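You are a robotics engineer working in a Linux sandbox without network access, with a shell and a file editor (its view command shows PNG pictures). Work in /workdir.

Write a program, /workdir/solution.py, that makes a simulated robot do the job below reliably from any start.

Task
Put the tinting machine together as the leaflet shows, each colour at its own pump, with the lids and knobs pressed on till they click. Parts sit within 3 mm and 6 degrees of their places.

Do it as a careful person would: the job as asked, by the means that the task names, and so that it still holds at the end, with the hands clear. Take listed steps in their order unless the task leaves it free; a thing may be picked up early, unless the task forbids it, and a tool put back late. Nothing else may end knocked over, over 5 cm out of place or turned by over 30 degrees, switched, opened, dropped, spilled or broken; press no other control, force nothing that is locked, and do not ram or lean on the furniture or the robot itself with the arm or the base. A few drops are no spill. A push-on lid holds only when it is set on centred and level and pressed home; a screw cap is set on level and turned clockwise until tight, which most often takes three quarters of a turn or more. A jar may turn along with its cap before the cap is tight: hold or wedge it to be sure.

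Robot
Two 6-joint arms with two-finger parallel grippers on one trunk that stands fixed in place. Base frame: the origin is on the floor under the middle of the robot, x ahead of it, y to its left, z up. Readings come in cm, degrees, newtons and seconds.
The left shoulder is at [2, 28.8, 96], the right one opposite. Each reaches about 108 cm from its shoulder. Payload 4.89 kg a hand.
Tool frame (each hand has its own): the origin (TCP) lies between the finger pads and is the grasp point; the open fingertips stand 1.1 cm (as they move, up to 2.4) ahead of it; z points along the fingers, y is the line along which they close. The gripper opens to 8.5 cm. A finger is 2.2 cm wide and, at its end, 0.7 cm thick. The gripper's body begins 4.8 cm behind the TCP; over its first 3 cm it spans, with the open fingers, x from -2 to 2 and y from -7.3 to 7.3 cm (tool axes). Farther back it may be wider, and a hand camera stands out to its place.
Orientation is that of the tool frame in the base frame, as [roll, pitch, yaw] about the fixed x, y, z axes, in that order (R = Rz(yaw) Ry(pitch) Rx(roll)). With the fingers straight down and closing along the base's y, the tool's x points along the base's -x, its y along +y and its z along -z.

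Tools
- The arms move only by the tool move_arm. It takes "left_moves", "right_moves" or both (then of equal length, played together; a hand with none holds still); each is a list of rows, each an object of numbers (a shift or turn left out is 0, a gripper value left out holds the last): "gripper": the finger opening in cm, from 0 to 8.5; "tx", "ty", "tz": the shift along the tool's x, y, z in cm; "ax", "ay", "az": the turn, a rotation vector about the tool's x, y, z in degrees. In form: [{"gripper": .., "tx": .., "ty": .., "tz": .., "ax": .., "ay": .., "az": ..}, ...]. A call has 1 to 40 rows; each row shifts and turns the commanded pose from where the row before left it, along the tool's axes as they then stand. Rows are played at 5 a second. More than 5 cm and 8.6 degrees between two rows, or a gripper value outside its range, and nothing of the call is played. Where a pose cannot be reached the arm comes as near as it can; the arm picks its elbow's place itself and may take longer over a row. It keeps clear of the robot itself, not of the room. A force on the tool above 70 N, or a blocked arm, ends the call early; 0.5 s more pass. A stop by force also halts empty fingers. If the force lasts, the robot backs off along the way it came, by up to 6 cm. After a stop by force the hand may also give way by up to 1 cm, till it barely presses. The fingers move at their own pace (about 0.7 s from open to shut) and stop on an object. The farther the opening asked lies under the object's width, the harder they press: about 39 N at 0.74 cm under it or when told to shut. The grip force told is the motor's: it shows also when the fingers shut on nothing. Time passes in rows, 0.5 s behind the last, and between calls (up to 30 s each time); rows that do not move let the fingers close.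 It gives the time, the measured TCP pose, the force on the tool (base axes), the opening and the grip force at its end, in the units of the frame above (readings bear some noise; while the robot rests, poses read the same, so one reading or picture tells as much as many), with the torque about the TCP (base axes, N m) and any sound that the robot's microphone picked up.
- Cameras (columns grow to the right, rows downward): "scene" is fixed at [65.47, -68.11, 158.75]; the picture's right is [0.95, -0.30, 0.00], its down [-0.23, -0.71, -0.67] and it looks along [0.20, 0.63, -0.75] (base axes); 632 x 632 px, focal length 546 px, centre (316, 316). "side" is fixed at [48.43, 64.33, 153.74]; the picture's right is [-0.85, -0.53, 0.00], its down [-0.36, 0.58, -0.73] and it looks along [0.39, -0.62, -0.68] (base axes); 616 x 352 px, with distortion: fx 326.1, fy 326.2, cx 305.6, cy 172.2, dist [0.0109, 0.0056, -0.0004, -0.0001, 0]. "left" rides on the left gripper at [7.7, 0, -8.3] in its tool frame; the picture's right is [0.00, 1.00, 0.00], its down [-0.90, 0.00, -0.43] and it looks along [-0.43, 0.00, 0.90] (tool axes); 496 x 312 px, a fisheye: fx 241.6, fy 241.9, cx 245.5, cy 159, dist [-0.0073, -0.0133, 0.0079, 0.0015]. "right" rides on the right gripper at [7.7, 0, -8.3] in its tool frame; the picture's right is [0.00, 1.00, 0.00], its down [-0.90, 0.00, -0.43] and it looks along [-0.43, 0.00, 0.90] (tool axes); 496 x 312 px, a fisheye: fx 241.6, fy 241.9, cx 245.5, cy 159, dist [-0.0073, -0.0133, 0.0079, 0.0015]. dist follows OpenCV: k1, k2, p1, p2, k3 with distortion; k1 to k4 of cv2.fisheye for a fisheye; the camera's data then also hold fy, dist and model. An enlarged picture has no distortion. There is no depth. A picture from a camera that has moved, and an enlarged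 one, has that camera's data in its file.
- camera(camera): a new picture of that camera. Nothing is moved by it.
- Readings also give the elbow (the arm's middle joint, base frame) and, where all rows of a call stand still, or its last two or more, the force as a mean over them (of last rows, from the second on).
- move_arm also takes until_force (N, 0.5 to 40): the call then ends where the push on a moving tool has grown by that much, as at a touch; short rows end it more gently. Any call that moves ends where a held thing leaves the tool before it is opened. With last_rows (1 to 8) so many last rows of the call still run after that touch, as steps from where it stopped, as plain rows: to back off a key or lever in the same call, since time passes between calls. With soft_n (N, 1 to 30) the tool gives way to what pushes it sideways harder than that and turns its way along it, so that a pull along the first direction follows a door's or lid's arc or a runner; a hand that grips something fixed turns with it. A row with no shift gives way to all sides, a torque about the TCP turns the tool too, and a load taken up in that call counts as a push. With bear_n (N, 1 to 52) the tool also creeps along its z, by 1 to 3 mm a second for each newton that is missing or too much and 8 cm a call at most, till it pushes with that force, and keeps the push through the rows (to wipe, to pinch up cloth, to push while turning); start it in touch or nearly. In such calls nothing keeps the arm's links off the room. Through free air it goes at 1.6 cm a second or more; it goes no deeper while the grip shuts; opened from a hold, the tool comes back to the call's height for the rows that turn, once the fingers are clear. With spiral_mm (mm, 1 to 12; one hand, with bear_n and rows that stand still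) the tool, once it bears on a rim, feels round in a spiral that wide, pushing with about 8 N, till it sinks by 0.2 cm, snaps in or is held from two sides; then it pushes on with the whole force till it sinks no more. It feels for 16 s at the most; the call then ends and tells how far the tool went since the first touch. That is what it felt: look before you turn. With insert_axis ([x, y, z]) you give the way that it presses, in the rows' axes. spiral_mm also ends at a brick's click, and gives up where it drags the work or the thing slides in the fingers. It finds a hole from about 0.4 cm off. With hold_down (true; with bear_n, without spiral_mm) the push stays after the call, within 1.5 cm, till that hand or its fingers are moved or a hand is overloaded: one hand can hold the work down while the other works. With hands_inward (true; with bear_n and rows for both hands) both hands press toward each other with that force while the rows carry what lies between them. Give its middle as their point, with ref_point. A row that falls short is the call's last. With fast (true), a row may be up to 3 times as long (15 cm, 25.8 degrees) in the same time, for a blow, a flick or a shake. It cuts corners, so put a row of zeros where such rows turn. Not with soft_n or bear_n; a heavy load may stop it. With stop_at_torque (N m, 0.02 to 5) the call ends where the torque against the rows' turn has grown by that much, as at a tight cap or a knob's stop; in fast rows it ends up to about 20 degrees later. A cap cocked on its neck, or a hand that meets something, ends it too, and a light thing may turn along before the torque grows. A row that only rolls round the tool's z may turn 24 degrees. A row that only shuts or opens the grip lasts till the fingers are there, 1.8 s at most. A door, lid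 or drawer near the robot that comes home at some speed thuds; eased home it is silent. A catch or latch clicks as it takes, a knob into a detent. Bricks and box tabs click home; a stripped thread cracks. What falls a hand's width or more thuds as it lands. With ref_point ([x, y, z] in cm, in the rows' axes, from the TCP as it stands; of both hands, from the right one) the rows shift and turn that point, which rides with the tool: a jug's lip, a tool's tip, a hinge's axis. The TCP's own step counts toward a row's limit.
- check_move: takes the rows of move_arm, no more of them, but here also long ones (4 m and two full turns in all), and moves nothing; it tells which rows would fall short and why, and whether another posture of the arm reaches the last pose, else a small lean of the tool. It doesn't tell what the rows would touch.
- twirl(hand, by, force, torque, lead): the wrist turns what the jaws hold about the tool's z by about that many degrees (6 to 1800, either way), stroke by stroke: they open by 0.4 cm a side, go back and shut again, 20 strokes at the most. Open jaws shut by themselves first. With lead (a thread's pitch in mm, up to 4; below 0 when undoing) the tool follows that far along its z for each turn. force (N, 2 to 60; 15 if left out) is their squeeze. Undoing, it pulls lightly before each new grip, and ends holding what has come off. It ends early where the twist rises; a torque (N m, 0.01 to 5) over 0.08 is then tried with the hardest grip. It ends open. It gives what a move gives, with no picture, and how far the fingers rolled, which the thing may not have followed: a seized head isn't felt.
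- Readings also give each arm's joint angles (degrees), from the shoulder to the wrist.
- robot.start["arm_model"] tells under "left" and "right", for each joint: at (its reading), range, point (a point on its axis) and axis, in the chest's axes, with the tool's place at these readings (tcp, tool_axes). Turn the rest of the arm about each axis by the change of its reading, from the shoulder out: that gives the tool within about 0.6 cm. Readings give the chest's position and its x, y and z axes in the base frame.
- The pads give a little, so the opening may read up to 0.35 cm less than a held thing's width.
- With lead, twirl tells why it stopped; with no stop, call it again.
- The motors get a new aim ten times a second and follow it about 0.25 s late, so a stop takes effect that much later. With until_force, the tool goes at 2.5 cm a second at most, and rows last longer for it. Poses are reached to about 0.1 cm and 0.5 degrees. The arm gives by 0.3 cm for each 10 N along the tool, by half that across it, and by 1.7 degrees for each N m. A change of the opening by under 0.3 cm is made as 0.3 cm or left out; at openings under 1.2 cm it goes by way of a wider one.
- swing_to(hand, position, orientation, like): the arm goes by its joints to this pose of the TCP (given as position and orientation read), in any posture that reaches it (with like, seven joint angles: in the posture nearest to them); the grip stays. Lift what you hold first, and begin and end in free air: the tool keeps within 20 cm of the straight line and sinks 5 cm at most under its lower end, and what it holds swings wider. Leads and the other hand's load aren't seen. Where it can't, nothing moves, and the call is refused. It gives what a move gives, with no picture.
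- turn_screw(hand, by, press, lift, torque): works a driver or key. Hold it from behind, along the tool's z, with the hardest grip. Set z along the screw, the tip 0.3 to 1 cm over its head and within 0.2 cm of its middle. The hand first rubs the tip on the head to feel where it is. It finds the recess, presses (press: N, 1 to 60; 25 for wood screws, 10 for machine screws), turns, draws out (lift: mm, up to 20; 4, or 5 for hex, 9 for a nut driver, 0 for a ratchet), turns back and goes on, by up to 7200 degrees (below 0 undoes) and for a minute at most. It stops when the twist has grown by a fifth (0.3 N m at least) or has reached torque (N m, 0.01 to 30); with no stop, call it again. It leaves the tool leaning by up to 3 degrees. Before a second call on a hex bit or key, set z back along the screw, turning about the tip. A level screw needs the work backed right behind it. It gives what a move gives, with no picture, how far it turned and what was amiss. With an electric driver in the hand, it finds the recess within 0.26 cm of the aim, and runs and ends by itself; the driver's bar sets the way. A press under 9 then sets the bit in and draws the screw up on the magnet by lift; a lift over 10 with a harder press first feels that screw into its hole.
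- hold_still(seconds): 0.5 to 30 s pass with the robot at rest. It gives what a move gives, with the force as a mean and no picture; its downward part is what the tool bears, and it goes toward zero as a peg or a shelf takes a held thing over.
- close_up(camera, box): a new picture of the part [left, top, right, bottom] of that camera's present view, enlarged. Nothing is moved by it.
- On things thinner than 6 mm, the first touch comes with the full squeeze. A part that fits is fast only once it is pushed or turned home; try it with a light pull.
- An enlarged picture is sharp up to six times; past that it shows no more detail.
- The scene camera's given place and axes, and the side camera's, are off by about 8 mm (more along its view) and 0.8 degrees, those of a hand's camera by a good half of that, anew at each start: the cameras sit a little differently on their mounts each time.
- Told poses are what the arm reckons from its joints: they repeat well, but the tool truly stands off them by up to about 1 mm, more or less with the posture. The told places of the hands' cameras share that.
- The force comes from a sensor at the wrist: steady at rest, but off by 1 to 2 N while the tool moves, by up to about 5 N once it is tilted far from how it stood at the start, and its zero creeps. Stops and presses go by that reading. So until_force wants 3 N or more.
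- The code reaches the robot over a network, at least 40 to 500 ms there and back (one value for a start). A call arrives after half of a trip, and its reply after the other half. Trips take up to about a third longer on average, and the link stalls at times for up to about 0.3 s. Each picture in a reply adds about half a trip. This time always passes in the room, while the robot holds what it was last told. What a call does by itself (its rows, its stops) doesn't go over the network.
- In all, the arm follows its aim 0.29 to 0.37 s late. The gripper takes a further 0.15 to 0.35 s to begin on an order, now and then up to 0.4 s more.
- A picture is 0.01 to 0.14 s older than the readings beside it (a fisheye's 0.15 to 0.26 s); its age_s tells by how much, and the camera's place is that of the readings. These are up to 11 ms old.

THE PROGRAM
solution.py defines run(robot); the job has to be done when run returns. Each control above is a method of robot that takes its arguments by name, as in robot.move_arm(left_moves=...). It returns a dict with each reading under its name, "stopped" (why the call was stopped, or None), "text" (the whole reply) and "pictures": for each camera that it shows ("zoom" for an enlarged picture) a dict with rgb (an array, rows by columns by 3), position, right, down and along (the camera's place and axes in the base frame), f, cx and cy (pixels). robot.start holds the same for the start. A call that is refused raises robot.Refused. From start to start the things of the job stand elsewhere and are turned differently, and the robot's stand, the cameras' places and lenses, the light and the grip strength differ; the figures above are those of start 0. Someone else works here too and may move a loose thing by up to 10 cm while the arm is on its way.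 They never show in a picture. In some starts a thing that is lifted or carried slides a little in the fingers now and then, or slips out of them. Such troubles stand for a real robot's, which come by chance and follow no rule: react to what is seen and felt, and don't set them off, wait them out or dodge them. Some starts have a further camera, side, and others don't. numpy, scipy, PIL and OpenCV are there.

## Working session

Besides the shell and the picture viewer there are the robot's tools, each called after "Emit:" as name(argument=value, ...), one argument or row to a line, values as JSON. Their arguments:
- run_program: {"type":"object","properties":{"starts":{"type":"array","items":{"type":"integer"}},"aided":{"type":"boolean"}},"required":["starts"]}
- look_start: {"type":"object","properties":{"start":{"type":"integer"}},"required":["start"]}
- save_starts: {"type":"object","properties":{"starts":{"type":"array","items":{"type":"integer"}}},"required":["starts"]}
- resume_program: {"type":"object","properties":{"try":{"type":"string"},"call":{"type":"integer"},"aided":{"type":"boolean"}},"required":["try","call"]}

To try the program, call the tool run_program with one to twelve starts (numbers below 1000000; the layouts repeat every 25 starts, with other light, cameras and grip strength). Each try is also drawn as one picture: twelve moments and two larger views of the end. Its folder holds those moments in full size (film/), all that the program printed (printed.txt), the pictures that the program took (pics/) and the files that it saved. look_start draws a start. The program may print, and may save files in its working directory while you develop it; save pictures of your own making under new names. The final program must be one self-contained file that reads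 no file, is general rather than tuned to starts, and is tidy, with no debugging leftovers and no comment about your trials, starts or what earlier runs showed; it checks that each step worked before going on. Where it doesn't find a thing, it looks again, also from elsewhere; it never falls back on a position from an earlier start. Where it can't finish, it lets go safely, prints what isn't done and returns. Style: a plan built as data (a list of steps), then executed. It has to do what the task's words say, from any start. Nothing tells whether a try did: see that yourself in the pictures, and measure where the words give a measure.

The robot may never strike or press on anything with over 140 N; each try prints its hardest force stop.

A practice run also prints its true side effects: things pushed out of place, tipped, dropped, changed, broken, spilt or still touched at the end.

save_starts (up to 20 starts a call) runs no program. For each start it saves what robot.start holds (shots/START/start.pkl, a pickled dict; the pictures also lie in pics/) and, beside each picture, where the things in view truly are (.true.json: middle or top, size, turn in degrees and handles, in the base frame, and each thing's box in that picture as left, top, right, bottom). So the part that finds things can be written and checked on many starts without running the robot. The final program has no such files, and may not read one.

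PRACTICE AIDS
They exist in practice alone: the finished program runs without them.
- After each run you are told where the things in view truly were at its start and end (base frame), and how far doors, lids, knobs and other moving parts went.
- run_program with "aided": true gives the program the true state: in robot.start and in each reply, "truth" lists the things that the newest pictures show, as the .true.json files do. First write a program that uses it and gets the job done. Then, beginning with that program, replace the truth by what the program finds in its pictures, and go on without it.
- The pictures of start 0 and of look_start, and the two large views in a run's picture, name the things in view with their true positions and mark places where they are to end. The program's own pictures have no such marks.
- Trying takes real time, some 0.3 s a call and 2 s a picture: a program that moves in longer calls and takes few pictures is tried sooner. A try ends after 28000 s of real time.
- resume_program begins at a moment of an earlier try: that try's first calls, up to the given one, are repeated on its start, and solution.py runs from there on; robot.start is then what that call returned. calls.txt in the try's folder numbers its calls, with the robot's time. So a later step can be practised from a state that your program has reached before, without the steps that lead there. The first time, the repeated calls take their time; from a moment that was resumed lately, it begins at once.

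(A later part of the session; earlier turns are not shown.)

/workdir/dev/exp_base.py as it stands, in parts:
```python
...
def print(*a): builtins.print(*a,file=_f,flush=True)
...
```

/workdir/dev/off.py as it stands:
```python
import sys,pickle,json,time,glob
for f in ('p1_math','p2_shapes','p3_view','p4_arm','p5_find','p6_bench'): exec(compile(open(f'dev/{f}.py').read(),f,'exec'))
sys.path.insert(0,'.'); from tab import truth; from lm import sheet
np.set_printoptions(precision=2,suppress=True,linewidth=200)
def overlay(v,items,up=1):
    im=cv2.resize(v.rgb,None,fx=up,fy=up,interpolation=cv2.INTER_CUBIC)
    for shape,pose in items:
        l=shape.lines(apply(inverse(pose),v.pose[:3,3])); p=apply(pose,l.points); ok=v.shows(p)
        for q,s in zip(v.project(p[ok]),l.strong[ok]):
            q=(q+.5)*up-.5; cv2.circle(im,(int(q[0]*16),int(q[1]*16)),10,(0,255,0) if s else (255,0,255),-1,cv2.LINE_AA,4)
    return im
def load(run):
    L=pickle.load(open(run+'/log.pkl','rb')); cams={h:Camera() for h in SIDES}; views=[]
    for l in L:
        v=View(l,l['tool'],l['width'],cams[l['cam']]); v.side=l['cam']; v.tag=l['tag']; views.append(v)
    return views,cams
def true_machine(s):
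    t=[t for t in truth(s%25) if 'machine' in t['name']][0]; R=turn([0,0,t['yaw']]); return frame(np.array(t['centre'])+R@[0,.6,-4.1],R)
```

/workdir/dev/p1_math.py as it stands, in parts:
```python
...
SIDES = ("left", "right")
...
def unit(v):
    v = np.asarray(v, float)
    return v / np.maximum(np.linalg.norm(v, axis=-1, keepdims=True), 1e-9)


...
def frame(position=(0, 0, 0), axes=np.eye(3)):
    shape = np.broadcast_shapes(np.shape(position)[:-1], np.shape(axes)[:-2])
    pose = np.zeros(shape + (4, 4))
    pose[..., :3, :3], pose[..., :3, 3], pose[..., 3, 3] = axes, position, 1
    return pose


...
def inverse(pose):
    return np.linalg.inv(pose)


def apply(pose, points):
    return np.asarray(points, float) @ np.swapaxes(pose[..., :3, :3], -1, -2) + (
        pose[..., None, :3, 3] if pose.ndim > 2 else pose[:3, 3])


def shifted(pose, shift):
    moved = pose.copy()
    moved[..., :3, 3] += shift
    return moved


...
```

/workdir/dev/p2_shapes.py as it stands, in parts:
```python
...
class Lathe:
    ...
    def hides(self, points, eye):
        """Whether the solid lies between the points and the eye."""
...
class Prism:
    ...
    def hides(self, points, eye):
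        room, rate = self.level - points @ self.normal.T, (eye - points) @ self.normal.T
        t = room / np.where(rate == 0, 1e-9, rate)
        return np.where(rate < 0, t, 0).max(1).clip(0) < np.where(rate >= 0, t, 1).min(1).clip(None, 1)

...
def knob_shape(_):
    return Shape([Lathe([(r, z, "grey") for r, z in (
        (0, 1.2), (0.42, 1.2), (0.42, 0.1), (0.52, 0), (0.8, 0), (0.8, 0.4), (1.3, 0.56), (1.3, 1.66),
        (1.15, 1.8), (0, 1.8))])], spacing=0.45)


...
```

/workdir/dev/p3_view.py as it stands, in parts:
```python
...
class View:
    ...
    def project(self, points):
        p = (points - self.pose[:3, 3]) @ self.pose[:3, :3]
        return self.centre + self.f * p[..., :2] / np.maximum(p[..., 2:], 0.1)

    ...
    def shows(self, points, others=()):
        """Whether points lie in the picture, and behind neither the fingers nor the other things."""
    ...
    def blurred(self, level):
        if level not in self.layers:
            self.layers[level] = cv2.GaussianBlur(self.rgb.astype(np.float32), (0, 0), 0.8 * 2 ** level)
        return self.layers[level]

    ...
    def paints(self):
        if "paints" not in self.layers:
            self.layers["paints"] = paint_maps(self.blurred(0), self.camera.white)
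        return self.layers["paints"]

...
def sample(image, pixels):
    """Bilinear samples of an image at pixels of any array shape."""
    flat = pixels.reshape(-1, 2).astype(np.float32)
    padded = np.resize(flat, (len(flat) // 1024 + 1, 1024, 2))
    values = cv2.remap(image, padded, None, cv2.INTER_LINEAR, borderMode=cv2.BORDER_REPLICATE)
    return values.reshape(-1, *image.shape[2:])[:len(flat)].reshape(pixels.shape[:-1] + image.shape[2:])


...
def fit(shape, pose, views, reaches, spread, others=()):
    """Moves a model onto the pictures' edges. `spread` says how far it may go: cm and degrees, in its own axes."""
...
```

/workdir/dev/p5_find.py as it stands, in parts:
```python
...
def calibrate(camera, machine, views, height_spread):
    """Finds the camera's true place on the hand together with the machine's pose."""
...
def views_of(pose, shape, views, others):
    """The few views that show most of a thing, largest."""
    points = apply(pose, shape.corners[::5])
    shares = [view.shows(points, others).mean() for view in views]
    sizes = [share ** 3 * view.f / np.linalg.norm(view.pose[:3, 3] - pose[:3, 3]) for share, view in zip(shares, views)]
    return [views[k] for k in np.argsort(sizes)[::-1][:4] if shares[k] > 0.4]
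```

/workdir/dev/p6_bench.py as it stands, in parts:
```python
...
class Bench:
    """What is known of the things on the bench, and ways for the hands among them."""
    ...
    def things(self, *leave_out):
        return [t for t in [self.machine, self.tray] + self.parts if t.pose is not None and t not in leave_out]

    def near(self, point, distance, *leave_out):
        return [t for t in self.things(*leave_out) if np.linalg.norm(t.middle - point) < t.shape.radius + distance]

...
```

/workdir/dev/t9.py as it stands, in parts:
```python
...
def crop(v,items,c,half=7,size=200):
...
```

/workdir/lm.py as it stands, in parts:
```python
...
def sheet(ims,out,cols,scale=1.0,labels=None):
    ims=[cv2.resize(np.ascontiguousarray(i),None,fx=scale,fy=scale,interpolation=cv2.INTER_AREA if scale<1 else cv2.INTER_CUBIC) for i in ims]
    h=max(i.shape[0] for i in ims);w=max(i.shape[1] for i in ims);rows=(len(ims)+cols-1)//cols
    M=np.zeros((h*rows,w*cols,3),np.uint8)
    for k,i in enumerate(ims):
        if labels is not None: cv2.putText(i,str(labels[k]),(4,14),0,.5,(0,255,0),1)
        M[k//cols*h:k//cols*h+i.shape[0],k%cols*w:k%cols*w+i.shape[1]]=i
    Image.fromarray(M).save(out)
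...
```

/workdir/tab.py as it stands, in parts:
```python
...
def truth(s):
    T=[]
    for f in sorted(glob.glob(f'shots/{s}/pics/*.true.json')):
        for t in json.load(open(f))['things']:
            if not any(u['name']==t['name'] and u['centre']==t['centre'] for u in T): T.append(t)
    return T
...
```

```bash
cd /workdir; cat > dev/t10.py <<'EOF'
exec(open('dev/off.py').read())
S={}
for run in sys.argv[1:]:
    s=int(run.split('start')[1]); views,cams=load(run); T=true_machine(s); b=Bench(); M=b.machine
    for h in SIDES:
        M.pose=shifted(T,[.4,-.4,0]); calibrate(cams[h],M,[v for v in views if v.tag=='machine' and v.side==h],.02)
    W=pickle.load(open(f'dev/worlds/{s%25}.pkl','rb'))
    for p,q in zip(b.parts,W['parts']):
        if q is not None and min(np.linalg.norm(apply(q,p.shape.middle)-t['centre']) for t in truth(s%25))<.3: p.pose=q
    for p in b.things(M):
        oth=b.near(p.middle,12,p); sh=p.shape
        for v in views_of(p.pose,sh,views,oth):
            pose=fit(sh,p.pose,[v],[.13,.1],[.02]*3+[.01]*3,oth); eye=apply(inverse(pose),v.pose[:3,3]); ok=(np.sum(unit(eye-sh.skin)*sh.normals,1)>.6)&~sh.hides(sh.skin+.03*sh.normals,eye); P=apply(pose,sh.skin); ok&=v.shows(P,oth)
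            c=sample(v.blurred(0),v.project(P))*150/v.camera.white+8
            for n in set(sh.paints[ok]):
                m=ok&(sh.paints==n); S.setdefault((p.kind,str(n)),[]).append(np.c_[c[m],sample(v.paints[n],v.project(P[m])),np.full(m.sum(),s)])
for k in sorted(S):
    c=np.concatenate(S[k]); a=np.log(c[:,0]/c[:,1]); bb=np.log(c[:,2]/c[:,1]); q=[2,10,50,90,98]
    print(k,len(c),'a',np.percentile(a,q),'b',np.percentile(bb,q),'warm',np.percentile(a-bb,q),'L',np.percentile(c[:,:3].max(1),q).round(),'p',c[:,3].mean().round(2),min(c[c[:,4]==s,3].mean() for s in set(c[:,4])).round(2))
EOF
python dev/t10.py runs/01[01]_* runs/007_start{2,6,9,12,14,15,19}; python - <<'EOF'
import os; os.chdir('/workdir')
exec(open('dev/off.py').read()); exec(open('dev/t9.py').read().split('rows=[]')[0].split('\n',1)[1])
rows=[]
for run,c in (('007_start12',[110.9,-14.8,83.7]),('007_start19',[t['centre'] for t in truth(19) if t['name']=='yellow plunger'][0]),('007_start10',[74.9,-39.8,81.3]),('007_start18',[81.1,-50.2,81.3])):
    views,cams=load('runs/'+run); c=np.array(c); print(c); sh=knob_shape('')
    vs=views_of(frame(c),sh,views,[]); ims=[crop(v,[],c,half=8 if c[0]>100 else 5)[0] for v in vs]; rows+=ims+[ims[0]*0]*(4-len(ims))
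sheet(rows,'pics/m1.png',8)
EOF
```

```text
('canister', 'blue') 837 a [-0.7  -0.54 -0.3  -0.12 -0.04] b [0.35 0.42 0.57 0.84 0.95] warm [-1.57 -1.39 -0.87 -0.55 -0.42] L [ 20.  30.  68. 142. 170.] p 0.97 0.91
('canister', 'red') 818 a [0.49 0.62 0.9  1.42 1.63] b [-0.25 -0.15 -0.01  0.05  0.18] warm [0.47 0.61 0.92 1.44 1.63] L [ 22.  28.  63. 146. 168.] p 0.98 0.92
('canister', 'yellow') 830 a [0.02 0.1  0.22 0.32 0.35] b [-2.01 -1.77 -1.27 -0.63 -0.38] warm [0.44 0.8  1.49 2.07 2.3 ] L [ 29.  44. 104. 177. 205.] p 0.88 0.6
('knob', 'grey') 5389 a [-0.08 -0.06 -0.05 -0.01  0.05] b [-0.02  0.04  0.07  0.08  0.09] warm [-0.15 -0.14 -0.12 -0.05  0.07] L [ 63.  94. 118. 135. 158.] p 0.99 0.98
('lid', 'black') 8053 a [-0.06 -0.05 -0.03  0.01  0.1 ] b [-0.1  -0.    0.04  0.06  0.07] warm [-0.12 -0.1  -0.07  0.01  0.19] L [29. 37. 48. 58. 69.] p 0.99 0.97
('paddle', 'white') 4150 a [-0.06 -0.03 -0.    0.04  0.07] b [-0.09 -0.05  0.    0.05  0.11] warm [-0.17 -0.07 -0.01  0.08  0.15] L [ 70.  89. 148. 205. 236.] p 0.97 0.91
('plunger', 'black') 83 a [-0.03 -0.02  0.01  0.1   0.14] b [-0.18 -0.12 -0.02  0.03  0.05] warm [-0.08 -0.05  0.02  0.22  0.32] L [ 39.  58.  97. 150. 175.] p 0.45 0.0
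('plunger', 'blue') 1237 a [-0.58 -0.54 -0.43 -0.22 -0.12] b [0.33 0.45 0.59 0.63 0.65] warm [-1.22 -1.16 -1.02 -0.68 -0.45] L [ 75. 104. 167. 198. 211.] p 0.98 0.92
('plunger', 'red') 1153 a [0.37 0.71 1.   1.1  1.13] b [-0.16 -0.06  0.01  0.05  0.36] warm [0.3  0.65 0.99 1.11 1.18] L [ 73. 103. 161. 189. 201.] p 0.97 0.82
('plunger', 'white') 762 a [-0.05 -0.03 -0.    0.07  0.14] b [-0.16 -0.08  0.01  0.05  0.12] warm [-0.16 -0.07 -0.01  0.15  0.3 ] L [ 63.  86. 148. 222. 256.] p 0.95 0.82
('plunger', 'yellow') 1105 a [-0.06  0.04  0.12  0.15  0.19] b [-1.49 -1.38 -1.14 -0.71 -0.39] warm [0.39 0.77 1.26 1.53 1.64] L [108. 144. 191. 216. 234.] p 0.92 0.59
[110.9 -14.8  83.7]
[ 90.2 -23.6  84.2]
[ 74.9 -39.8  81.3]
[ 81.1 -50.2  81.3]
```

View /workdir/pics/m1.png

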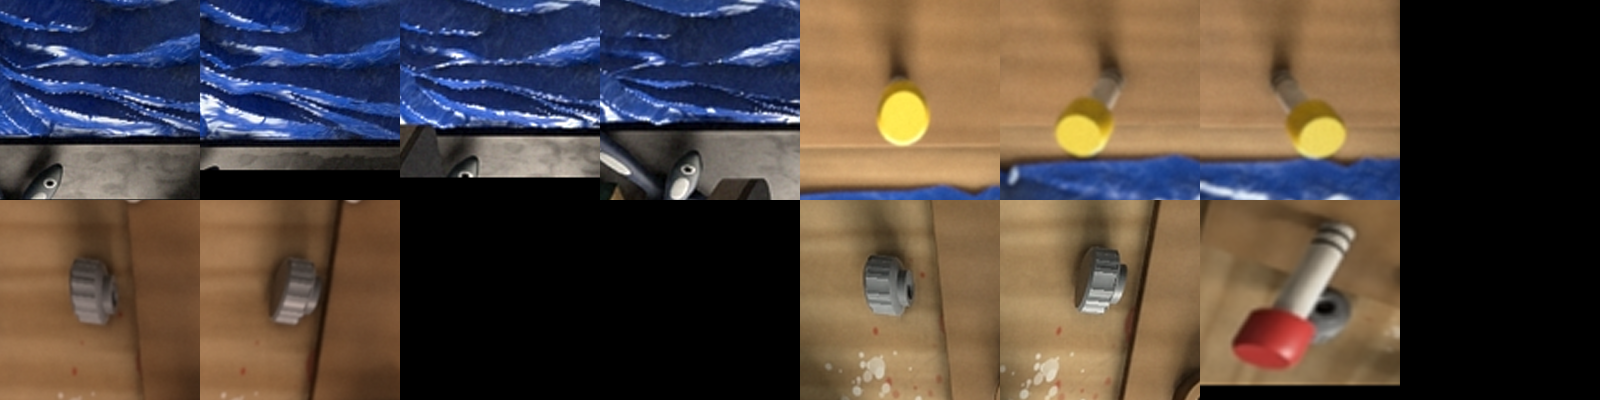

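```bash
cd /workdir; ls; ls dev; wc -l dev/p*.py
```

```text
dev
lm.py
mont.py
pics
runs
shots
solution.py
start0
tab.py
base0.py
cols.pkl
dims.py
exp1.py
exp_base.py
fitdims.py
off.py
p1_math.py
p2_shapes.py
p3_view.py
p4_arm.py
p5_find.py
p6_bench.py
p8_job.py
par.sh
survey0.py
survey1.py
t10.py
t2.py
t3.py
t4.py
t5.py
t6.py
t7.py
t8.py
t9.py
t_ik.py
worlds
   95 dev/p1_math.py
  243 dev/p2_shapes.py
  206 dev/p3_view.py
  169 dev/p4_arm.py
  156 dev/p5_find.py
  155 dev/p6_bench.py
   59 dev/p8_job.py
 1083 total
```

```bash
cd /workdir/dev; cat p1_math.py p2_shapes.py
```

```text
"""Assembles the tinting machine: canisters, paddles, lids, knobs, plungers.

Lengths are in cm, angles in degrees, forces in N. A pose is a 4 x 4 matrix in the base frame.
Every part's own frame has its origin in the middle of its foot and z along its axis.
"""
import functools
import itertools
from dataclasses import dataclass, field

import cv2
import numpy as np
from scipy import ndimage
from scipy.spatial.transform import Rotation

UP = np.array([0.0, 0.0, 1.0])
SIDES = ("left", "right")
COLOURS = ("red", "yellow", "blue")


class Trouble(Exception):
    """A step did not work out as planned."""


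# ------------------------------------------------------------------ geometry

def unit(v):
    v = np.asarray(v, float)
    return v / np.maximum(np.linalg.norm(v, axis=-1, keepdims=True), 1e-9)


def turn(vector):
    """Rotation matrix of a rotation vector in degrees."""
    return Rotation.from_rotvec(vector, degrees=True).as_matrix()


def turn_vector(matrix):
    return Rotation.from_matrix(matrix).as_rotvec(degrees=True)


def angle_between(a, b):
    return np.degrees(np.arccos(np.clip(np.sum(unit(a) * unit(b), -1), -1, 1)))


def heading(degrees):
    a = np.radians(degrees)
    return np.stack([np.cos(a), np.sin(a), np.zeros_like(a)], -1)


def frame(position=(0, 0, 0), axes=np.eye(3)):
    shape = np.broadcast_shapes(np.shape(position)[:-1], np.shape(axes)[:-2])
    pose = np.zeros(shape + (4, 4))
    pose[..., :3, :3], pose[..., :3, 3], pose[..., 3, 3] = axes, position, 1
    return pose


def axes_from(z, x):
    """Right-handed axes with the given z, and x as near to the given one as can be."""
    z, x = np.broadcast_arrays(unit(z), x)
    y = unit(np.cross(z, x))
    return np.stack([np.cross(y, z), y, z], -1)


def inverse(pose):
    return np.linalg.inv(pose)


def apply(pose, points):
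    return np.asarray(points, float) @ np.swapaxes(pose[..., :3, :3], -1, -2) + (
        pose[..., None, :3, 3] if pose.ndim > 2 else pose[:3, 3])


def shifted(pose, shift):
    moved = pose.copy()
    moved[..., :3, 3] += shift
    return moved


def gap(a, b):
    """Distance and angle between two poses."""
    return np.linalg.norm(a[:3, 3] - b[:3, 3]), np.linalg.norm(turn_vector(a[:3, :3].T @ b[:3, :3]))


def straight(a, b, count):
    """Poses on the straight way from a (left out) to b."""
    t = np.linspace(0, 1, count + 1)[1:, None]
    spin = turn_vector(a[:3, :3].T @ b[:3, :3])
    return frame(a[:3, 3] + t * (b[:3, 3] - a[:3, 3]), a[:3, :3] @ turn(t * spin))


def leaning(azimuth, lean):
    """Tool axes that point down, leaned toward the azimuth; the camera is on the side behind."""
    azimuth, lean = np.broadcast_arrays(np.asarray(azimuth, float), np.radians(lean))
    ahead, lean = heading(azimuth), lean[..., None]
    return axes_from(ahead * np.sin(lean) - UP * np.cos(lean), -ahead * np.cos(lean) - UP * np.sin(lean))


# ------------------------------------------------------------------ solids

@dataclass
class Lines:
    """Samples along the edges of a solid, as seen from one eye point."""
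    points: np.ndarray
    along: np.ndarray     # the edge's direction
    out: np.ndarray       # a direction that leads out of the solid
    strong: np.ndarray    # an outline, not just a crease or a change of paint
    paint: np.ndarray     # the paint inside an outline, else ""

    def __getitem__(self, keep):
        return Lines(*(column[keep] for column in vars(self).values()))

    @staticmethod
    def join(pieces):
        return Lines(*map(np.concatenate, zip(*(vars(piece).values() for piece in pieces))))


class Lathe:
    """A solid of revolution. Its profile is rows of (r, z, paint of the face that follows)."""

    def __init__(self, profile, at=(0, 0, 0), seen=True):
        self.at, self.seen = np.array(at, float), seen
        self.rz = np.array([row[:2] for row in profile], float)
        self.paint = np.array([row[2] for row in profile[:-1]])
        self.step = np.diff(self.rz, axis=0)
        self.length = np.linalg.norm(self.step, axis=1)
        self.normal = unit(self.step[:, ::-1] * [1, -1])
        corners = np.flatnonzero(self.rz[1:-1, 0] > 0) + 1
        counts = np.clip(np.round(self.rz[corners, 0] * 22).astype(int), 14, 48)
        self.corner = np.repeat(corners, counts)
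        self.corner_way = heading(np.concatenate([np.arange(n) * 360 / n for n in counts]))
        sides = np.flatnonzero(np.abs(self.step[:, 1]) > 0.2)
        counts = np.ceil(self.length[sides] / 0.31).astype(int)
        self.side = np.repeat(sides, counts)
        self.side_part = np.concatenate([[]] + [(np.arange(n) + 0.5) / n for n in counts])

    def _spin(self, rz, way):
        return rz[:, :1] * way + rz[:, 1:] * UP

    def lines(self, eye):
        eye, k, way = eye - self.at, self.corner, self.corner_way
        points = self._spin(self.rz[k], way)
        normals = [self._spin(self.normal[k + d], way) for d in (-1, 0)]
        before, after = (np.sum(n * (eye - points), 1) > 0 for n in normals)
        outline = before != after
        paint = np.where(outline, self.paint[np.where(before, k - 1, k)], "")
        pieces = [Lines(points + self.at, np.cross(UP, way), unit(sum(normals)), outline, paint)[before | after]]
        k = self.side
        rz, normal = self.rz[k] + self.side_part[:, None] * self.step[k], self.normal[k]
        cosine = (rz[:, 0] - normal[:, 1] * (eye[2] - rz[:, 1]) / normal[:, 0]) / max(np.hypot(*eye[:2]), 1e-6)
        for sign in (-1, 1):
            way = heading(np.degrees(np.arctan2(eye[1], eye[0]) + sign * np.arccos(np.clip(cosine, -1, 1))))
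            pieces.append(Lines(self._spin(rz, way) + self.at, unit(self._spin(self.step[k], way)),
                                self._spin(normal, way), np.ones(len(k), bool), self.paint[k])
                          [(np.abs(cosine) < 1) & (normal[:, 0] > 0)])
        return Lines.join(pieces)

    def hides(self, points, eye):
        """Whether the solid lies between the points and the eye."""
        p, d = (points - self.at)[:, None], (eye - points)[:, None]
        (r, z), (dr, dz) = self.rz[:-1].T, self.step.T
        dz = np.where(np.abs(dz) < 1e-3, 1e-3, dz)
        r0, r1 = r + (p[..., 2] - z) * dr / dz, d[..., 2] * dr / dz
        a = d[..., 0] ** 2 + d[..., 1] ** 2 - r1 ** 2
        b = p[..., 0] * d[..., 0] + p[..., 1] * d[..., 1] - r0 * r1
        square = b * b - a * (p[..., 0] ** 2 + p[..., 1] ** 2 - r0 ** 2)
        hidden = np.zeros(len(points), bool)
        for sign in (-1, 1):
            t = (sign * np.sqrt(np.maximum(square, 0)) - b) / np.where(a == 0, 1e-9, a)
            part = (p[..., 2] + t * d[..., 2] - z) / dz
            hidden |= np.any((square > 0) & (t > 0) & (t < 1) & (part >= 0) & (part <= 1), 1)
        return hidden

    def skin(self, spacing):
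        """Points spread over the surface, their normals and their paints."""
        area = 2 * np.pi * (self.rz[:-1, 0] + self.step[:, 0] / 2) * self.length
        n = np.arange(int(area.sum() / spacing ** 2) + 4) + 0.5
        place = np.interp(n / len(n) * area.sum(), np.r_[0, np.cumsum(area)], np.arange(len(self.rz)))
        k, way = place.astype(int), heading(n * 137.508)
        rz = self.rz[k] + (place - k)[:, None] * self.step[k]
        return self._spin(rz, way) + self.at, self._spin(self.normal[k], way), self.paint[k]

    def corners(self):
        return np.concatenate([self._spin(self.rz, way) + self.at for way in heading(np.arange(0, 360, 22.5))])

    def distance(self, points):
        """Distance from the profile, taken as filled up to the axis; below zero inside."""
        p = points - self.at
        r, z = np.hypot(p[..., 0], p[..., 1])[..., None], p[..., 2:]
        sides = np.flatnonzero(self.step[:, 1] > 0)
        low, high = self.rz[sides], self.rz[sides + 1]
        radial = r - np.maximum(low[:, 0], high[:, 0])
        axial = np.maximum(low[:, 1] - z, z - high[:, 1])
        outside = np.hypot(np.maximum(radial, 0), np.maximum(axial, 0))
        return (outside + np.minimum(np.maximum(radial, axial), 0)).min(-1)


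class Prism:
    """A convex outline in the x-z plane, counterclockwise, drawn out along y and then placed."""

    def __init__(self, outline, half, paint, pose=np.eye(4), seen=True):
        self.paint, self.seen = paint, seen
        ring = np.insert(np.array(outline, float), 1, 0, axis=1)
        n, side = len(ring), np.array([0, half, 0.0])
        self.vertices = apply(pose, np.r_[ring - side, ring + side])
        normals = np.r_[unit(np.cross([0, 1, 0], np.roll(ring, -1, 0) - ring)), [[0, -1, 0], [0, 1, 0]]]
        self.normal = normals @ pose[:3, :3].T
        self.level = (self.vertices @ self.normal.T).max(0)
        edges = np.array([row for k in range(n) for row in (
            (k, (k + 1) % n, k, n), (n + k, n + (k + 1) % n, k, n + 1), (k, n + k, (k - 1) % n, k))])
        start, step = self.vertices[edges[:, 0]], self.vertices[edges[:, 1]] - self.vertices[edges[:, 0]]
        counts = np.round(np.linalg.norm(step, axis=1) ** 0.8 / 0.41).astype(int)
        k = np.repeat(np.arange(len(edges)), counts)
        part = np.concatenate([(np.arange(c) + 0.5) / max(c, 1) for c in counts])
        self.points, self.along, self.faces = start[k] + part[:, None] * step[k], unit(step[k]), edges[k, 2:]

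    def lines(self, eye):
        facing = (self.normal @ eye > self.level)[self.faces]
        outline = facing[:, 0] != facing[:, 1]
        return Lines(self.points, self.along, unit(self.normal[self.faces].sum(1)), outline,
                     np.where(outline, self.paint, ""))[facing.any(1)]

    def hides(self, points, eye):
        room, rate = self.level - points @ self.normal.T, (eye - points) @ self.normal.T
        t = room / np.where(rate == 0, 1e-9, rate)
        return np.where(rate < 0, t, 0).max(1).clip(0) < np.where(rate >= 0, t, 1).min(1).clip(None, 1)

    def skin(self, spacing):
        low, high = self.vertices.min(0), self.vertices.max(0)
        counts = np.ceil((high - low) / spacing).astype(int)
        grid = low + (np.indices(counts).reshape(3, -1).T + 0.5) / counts * (high - low)
        depth = self.level - grid @ self.normal.T
        point, face = np.nonzero((depth < spacing * 0.7) & (depth.min(1, keepdims=True) > 0))
        return (grid[point] + depth[point, face, None] * self.normal[face], self.normal[face],
                np.full(len(face), self.paint))

    def corners(self):
        return self.vertices

    def distance(self, points):
        return (points @ self.normal.T - self.level).max(-1)


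def box(x, y, z, paint="", seen=False):
    """A block given by its ranges along the three axes."""
    outline = [(x[0], z[0]), (x[1], z[0]), (x[1], z[1]), (x[0], z[1])]
    return Prism(outline, (y[1] - y[0]) / 2, paint, frame([0, (y[0] + y[1]) / 2, 0]), seen)


class Shape:
    """A rigid thing made of solids."""

    def __init__(self, solids, spacing=0.6):
        self.solids = solids
        self.corners = np.concatenate([solid.corners() for solid in solids])
        self.middle = (self.corners.min(0) + self.corners.max(0)) / 2
        self.radius = np.linalg.norm(self.corners - self.middle, axis=1).max()
        self.height = self.corners[:, 2].max()
        self.skin, self.normals, self.paints = map(np.concatenate, zip(*(s.skin(spacing) for s in solids)))

    def hides(self, points, eye):
        ray = unit(eye - points)
        near = np.linalg.norm(np.cross(self.middle - points, ray), axis=1) < self.radius
        hidden = np.zeros(len(points), bool)
        if near.any():
            hidden[near] = np.any([solid.hides(points[near], eye) for solid in self.solids], 0)
        return hidden

    def lines(self, eye):
        lines = Lines.join([solid.lines(eye) for solid in self.solids if solid.seen])
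        return lines[~self.hides(lines.points + 0.015 * lines.out + 0.05 * unit(eye - lines.points), eye)]

    def distance(self, points):
        return np.min([solid.distance(points) for solid in self.solids], 0)


def canister_shape(colour):
    return Shape([Lathe([(r, z, colour) for r, z in (
        (0, 0), (2.46, 0), (2.6, 0.14), (2.6, 7.3), (2.52, 7.6), (2.39, 7.6), (2.28, 7.5), (2.28, 0.3), (0, 0.3))])],
        spacing=1.1)


def paddle_shape(_):
    fin = [(-1.91, 0), (1.91, 0), (2.16, 0.3), (2.16, 4.0), (0, 5.29), (-2.16, 4.0), (-2.16, 0.3)]
    shaft = Lathe([(r, z, "white") for r, z in ((0, 0), (0.38, 0), (0.38, 9.45), (0.26, 9.7), (0, 9.7))])
    return Shape([shaft] + [Prism(fin, 0.14, "white", frame(axes=turn(UP * a))) for a in (0, 90)], spacing=0.7)


def lid_shape(_):
    return Shape([Lathe([(r, z, "black") for r, z in (
        (1.5, 0.9), (2.63, 0.9), (2.63, 0), (2.94, 0), (2.94, 1.1), (2.86, 1.2), (0.89, 1.2), (0.8, 1.5),
        (0.47, 1.5), (0.47, 0.9), (1.5, 0.9))])], spacing=0.8)


def knob_shape(_):
    return Shape([Lathe([(r, z, "grey") for r, z in (
        (0, 1.2), (0.42, 1.2), (0.42, 0.1), (0.52, 0), (0.8, 0), (0.8, 0.4), (1.3, 0.56), (1.3, 1.66),
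        (1.15, 1.8), (0, 1.8))])], spacing=0.45)


def plunger_shape(colour):
    return Shape([Lathe([
        (0, 0, "white"), (0.47, 0, "white"), (0.64, 0.15, "white"), (0.64, 0.52, "black"), (0.64, 0.69, "white"),
        (0.64, 1.12, "black"), (0.64, 1.28, "white"), (0.64, 5, colour), (1.19, 5, colour), (1.19, 6.3, colour),
        (1.01, 6.6, colour), (0, 6.6, colour)])], spacing=0.5)


STATIONS = (-9.0, 0.0, 9.0)
DECK, RING_Y, PUMP_Y, PUMP_TOP = 2.62, 2.58, -3.8, 8.22


def dot_place(x):
    return np.array([x + 2.9, -4.0, DECK])


def machine_shape(colours):
    solids = [box((-14, 14), (-6.2, 6.2), (0.3, DECK), "white")]
    for x, colour in zip(STATIONS, colours):
        ring = ((2.9, 0), (3.08, 0), (3.08, 1.1), (2.99, 1.18), (2.79, 1.18), (2.66, 1.0), (2.66, 0), (2.9, 0))
        solids += [
            Lathe([(r, z, "black") for r, z in ring], (x, RING_Y, DECK)),
            Lathe([(0, 0, "steel"), (1.4, 0, "steel"), (1.4, 0.2, "steel"), (1.1, 0.35, "steel"), (1.1, 3.6, colour),
                   (1.1, 4.77, "steel"), (1.1, 5.6, "steel"), (0.77, 5.6, "steel"), (0.65, 5.47, "black"),
                   (0.65, 0.5, "black"), (0, 0.5, "black")], (x, PUMP_Y, DECK)),
            Lathe([(0, 0, "white"), (0.87, 0, colour), (0, 0.02, colour)], dot_place(x)),
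            box((x - 0.35, x + 0.35), (-7.5, PUMP_Y), (DECK + 0.3, DECK + 1.7), "steel"),
            box((x - 0.4, x + 0.4), (PUMP_Y, RING_Y - 3), (DECK, DECK + 0.8), "black")]
    return Shape(solids, spacing=1.2)


TRAY_HALF, TRAY_THICKNESS, SOCKETS = np.array([11.2, 40.0]), 0.9, (-20, -28, -36)


def tray_shape(_):
    """The board that the parts come on; its origin is in the middle of its top."""
    socket = [(0, 0, "wood"), (1.39, 0, "wood"), (1.39, 1.5, "wood"), (0.72, 1.5, "black"), (0.72, 0.05, "black"),
              (0, 0.05, "black")]
    board = box(TRAY_HALF[0] * np.array([-1, 1]), TRAY_HALF[1] * np.array([-1, 1]), (-TRAY_THICKNESS, 0), "wood", True)
    return Shape([board] + [Lathe(socket, (-0.2, y, 0)) for y in SOCKETS], spacing=3)
```

```bash
cd /workdir/dev; cat p3_view.py
```

```text
# ------------------------------------------------------------------ pictures

def fingertip(width):
    """How far the fingertips stand ahead of the TCP at this opening."""
    return np.sqrt(32.6 - (width / 2 - 0.51) ** 2) - 3.21


def hand_solids(width):
    """Fingers, knuckles and palm in the tool frame, a little oversize: what blocks the hand's camera."""
    half, tip, solids = width / 2, fingertip(width), [box((-2.1, 2.1), (-4.2, 4.2), (-10, -4.7))]
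    for sign in (-1, 1):
        solids.append(box((-1.2, 1.2), sorted([sign * (half + 0.02), sign * (half + 1.4)]), (tip - 4, tip + 0.15)))
        solids.append(box((-2, 2), sorted([sign * min(half, 1.5), sign * (half + 3.8)]), (-8, tip - 3.8)))
    return solids


def ramp(x, zero, one):
    return np.clip((x - zero) / (one - zero), 0, 1)


def paint_maps(rgb, white):
    """For each paint, how well each pixel fits it, from 0 to 1."""
    red, green, blue = np.moveaxis(rgb * (150 / white).astype(np.float32) + 8, -1, 0)
    redness, blueness, light = np.log(red / green), np.log(blue / green), np.maximum(np.maximum(red, green), blue)
    warmth = redness - blueness
    neutral = ramp(warmth, 0.42, 0.26) * ramp(warmth, -0.45, -0.25)
    return dict(red=ramp(redness, 0.33, 0.55), yellow=ramp(blueness, -0.5, -0.8) * ramp(redness, 0.6, 0.4),
                blue=ramp(warmth, -0.3, -0.55), white=neutral * ramp(light, 45, 80) * ramp(warmth, -0.35, -0.15), steel=neutral,
                grey=neutral * ramp(warmth, 0.35, 0.1), black=np.maximum(neutral * ramp(light, 110, 80), ramp(light, 40, 25)),
                wood=ramp(warmth, 0.2, 0.35) * ramp(redness, 0.55, 0.38) * ramp(blueness, -0.8, -0.55))


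class Camera:
    """A hand's fisheye: where it sits on the tool, and how white looks to it."""
    NOMINAL = frame([7.7, 0, -8.3], axes_from([-0.431, 0, 0.902], [0, 1, 0]))

    def __init__(self):
        self.pose, self.white = self.NOMINAL, np.array([150.0, 145.0, 138.0])


class View:
    """An undistorted picture from a hand's camera."""

    def __init__(self, picture, tool, width, camera):
        self.rgb, self.tool, self.camera = picture["rgb"], tool, camera
        self.f, self.centre = picture["f"], np.array([picture["cx"], picture["cy"]]) - 0.5
        self.size = np.array(self.rgb.shape[1::-1])
        self.fingers, self.layers = hand_solids(width), {}

    @property
    def pose(self):
        return self.tool @ self.camera.pose

    def project(self, points):
        p = (points - self.pose[:3, 3]) @ self.pose[:3, :3]
        return self.centre + self.f * p[..., :2] / np.maximum(p[..., 2:], 0.1)

    def rays(self, pixels):
        p = (np.asarray(pixels, float) - self.centre) / self.f
        return np.concatenate([p, np.ones_like(p[..., :1])], -1) @ self.pose[:3, :3].T

    def shows(self, points, others=()):
        """Whether points lie in the picture, and behind neither the fingers nor the other things."""
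        pixels, eye = self.project(points), self.pose[:3, 3]
        shown = np.all((pixels > 3) & (pixels < self.size - 4), -1)
        for solids, pose in [(self.fingers, self.tool)] + [([o.shape], o.pose) for o in others]:
            back = inverse(pose)
            for solid in solids:
                shown[shown] = ~solid.hides(apply(back, points[shown]), apply(back, eye))
        return shown

    def blurred(self, level):
        if level not in self.layers:
            self.layers[level] = cv2.GaussianBlur(self.rgb.astype(np.float32), (0, 0), 0.8 * 2 ** level)
        return self.layers[level]

    @property
    def paints(self):
        if "paints" not in self.layers:
            self.layers["paints"] = paint_maps(self.blurred(0), self.camera.white)
        return self.layers["paints"]

    def free(self, things):
        """A mask of the pixels that show neither the fingers nor these things."""
        mask = np.ones(self.rgb.shape[:2], np.float32)
        for solids, pose in [(self.fingers, self.tool)] + [(t.shape.solids, t.pose) for t in things]:
            for solid in solids:
                pixels = self.project(apply(pose, solid.corners())).clip(-2e4, 2e4)
                cv2.fillConvexPoly(mask, cv2.convexHull(np.round(pixels).astype(np.int32)), 0)
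        return mask


def sample(image, pixels):
    """Bilinear samples of an image at pixels of any array shape."""
    flat = pixels.reshape(-1, 2).astype(np.float32)
    padded = np.resize(flat, (len(flat) // 1024 + 1, 1024, 2))
    values = cv2.remap(image, padded, None, cv2.INTER_LINEAR, borderMode=cv2.BORDER_REPLICATE)
    return values.reshape(-1, *image.shape[2:])[:len(flat)].reshape(pixels.shape[:-1] + image.shape[2:])


@dataclass
class Match:
    """How the edges in a picture lie against those of a model."""
    points: np.ndarray    # in the base frame
    pull: np.ndarray      # unit direction across the edge and the line of sight
    offset: np.ndarray    # how far along it the picture's edge lies, in cm
    weight: np.ndarray
    strong: np.ndarray
    noise: np.ndarray     # the uncertainty of the offset, in cm

    def normal_equations(self, *frames):
        """For a small shift and turn (radians) of the model in the axes of each of the frames."""
        jacobian = np.hstack([column @ about[:3, :3] for about in frames
                              for column in (self.pull, np.cross(self.points - about[:3, 3], self.pull))])
        weight = self.weight * np.where(self.strong, 1, 0.5) / self.noise ** 2 / np.sqrt(len(self.weight) + 20)
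        return jacobian.T @ (jacobian * weight[:, None]), jacobian.T @ (weight * self.offset)


def match(view, shape, pose, reach, others=()):
    """Looks for each visible edge of the model within about `reach` cm of where it should be."""
    eye = view.pose[:3, 3]
    lines = shape.lines(apply(inverse(pose), eye))
    lines = lines[view.shows(apply(pose, lines.points + 0.03 * lines.out), others)]
    points, along, out = apply(pose, lines.points), lines.along @ pose[:3, :3].T, lines.out @ pose[:3, :3].T
    if len(points) < 8:
        return None
    pull = unit(np.cross(along, points - eye))
    pull *= np.where(np.sum(pull * out, 1) < 0, -1, 1)[:, None]
    pixels = view.project(points)
    tangent = unit(view.project(points + 0.01 * along) - pixels)
    normal = tangent[:, ::-1] * [1, -1]
    scale = np.sum((view.project(points + 0.01 * pull) - pixels) * normal, 1) / 0.01
    normal, scale = normal * np.sign(scale)[:, None], np.abs(scale) + 1e-6
    sigma = max(reach * np.median(scale), 1.0)
    level = int(np.clip(np.floor(np.log2(max(sigma / 3, np.median(scale) / 45))), 0, 3))
    stride, count = 2 ** level, int(2.5 * sigma / 2 ** level) + 3
    steps = np.arange(-count, count + 1.0) * stride
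    line = pixels[:, None] + steps[:, None] * normal[:, None]
    strips = [sample(view.blurred(level), line + k * stride * tangent[:, None]) for k in (-1.5, 0, 1.5)]
    profile = sum(strips) / 3
    light = profile.mean(2)[:, 1:-1] + 30
    across = np.linalg.norm(profile[:, 2:] - profile[:, :-2], axis=2) / light
    askew = np.linalg.norm(strips[2] - strips[0], axis=2)[:, 2:-2] / light[:, 1:-1] / 1.5
    a, b, c = across[:, :-2], across[:, 1:-1], across[:, 2:]
    place = steps[2:-2] + stride * np.clip(0.5 * (a - c) / np.minimum(a - 2 * b + c, -1e-6), -0.5, 0.5)
    strength = np.where((b > a) & (b >= c), b * b / (b * b + 0.12 ** 2 + 4 * askew ** 2), 0)
    for name in set(lines.paint) - {""}:
        rows = lines.paint == name
        strength[rows] *= 0.35 + 0.65 * sample(view.paints[name], line[rows, :-4])
    vote = strength * np.exp(-0.5 * (place / sigma) ** 2)
    sharp = vote ** 2
    return Match(points, pull, (sharp * place).sum(1) / (sharp.sum(1) + 1e-9) / scale, vote.max(1),
                 lines.strong, np.hypot(0.35 / scale, 0.15 * reach))


def nudged(pose, step):
    return pose @ frame(step[:3], turn(np.degrees(step[3:])))


def departure(pose, prior):
    offset = inverse(prior) @ pose
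    return np.r_[offset[:3, 3], np.radians(turn_vector(offset[:3, :3]))]



def fit(shape, pose, views, reaches, spread, others=()):
    """Moves a model onto the pictures' edges. `spread` says how far it may go: cm and degrees, in its own axes."""
    prior, stiffness = pose, np.r_[spread[:3], np.radians(spread[3:])] ** -2.0
    for reach in reaches:
        matrix, pull = np.diag(stiffness), -stiffness * departure(pose, prior)
        for found in filter(None, (match(view, shape, pose, reach, others) for view in views)):
            h, g = found.normal_equations(pose)
            matrix, pull = matrix + h, pull + g
        pose = nudged(pose, np.linalg.solve(matrix, pull))
    return pose


@dataclass
class Likeness:
    edges: float       # share of the model's outline that the pictures show
    paint: float       # share of its skin that has the right paint
    evidence: float    # length of edge explained, to tell rival poses apart

    @property
    def score(self):
        return self.edges * self.paint ** 2


def likeness(shape, place, views, others=()):
    """How well the pictures bear out a model at this pose; each picture may be a little off."""
    edges, paints, evidence = [np.zeros(5)], [np.zeros(1)], 0.0
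    for view in views:
        pose = fit(shape, place, [view], [0.13], [0.02] * 3 + [0.01] * 3, others)
        found = match(view, shape, pose, 0.07, others)
        if found:
            edges.append(found.weight[found.strong])
            evidence += np.sum((found.weight - 0.2) * np.where(found.strong, 1, 0.4))
            eye = apply(inverse(pose), view.pose[:3, 3])
            facing = np.sum(unit(eye - shape.skin) * shape.normals, 1) > 0.4
            facing &= ~shape.hides(shape.skin + 0.03 * shape.normals, eye)
            points = apply(pose, shape.skin)
            facing &= view.shows(points, others)
            paints += [sample(view.paints[name], view.project(points[facing & (shape.paints == name)]))
                       for name in set(shape.paints[facing]) - {""}]
    return Likeness(np.concatenate(edges).mean(), np.concatenate(paints).mean(), evidence)
```

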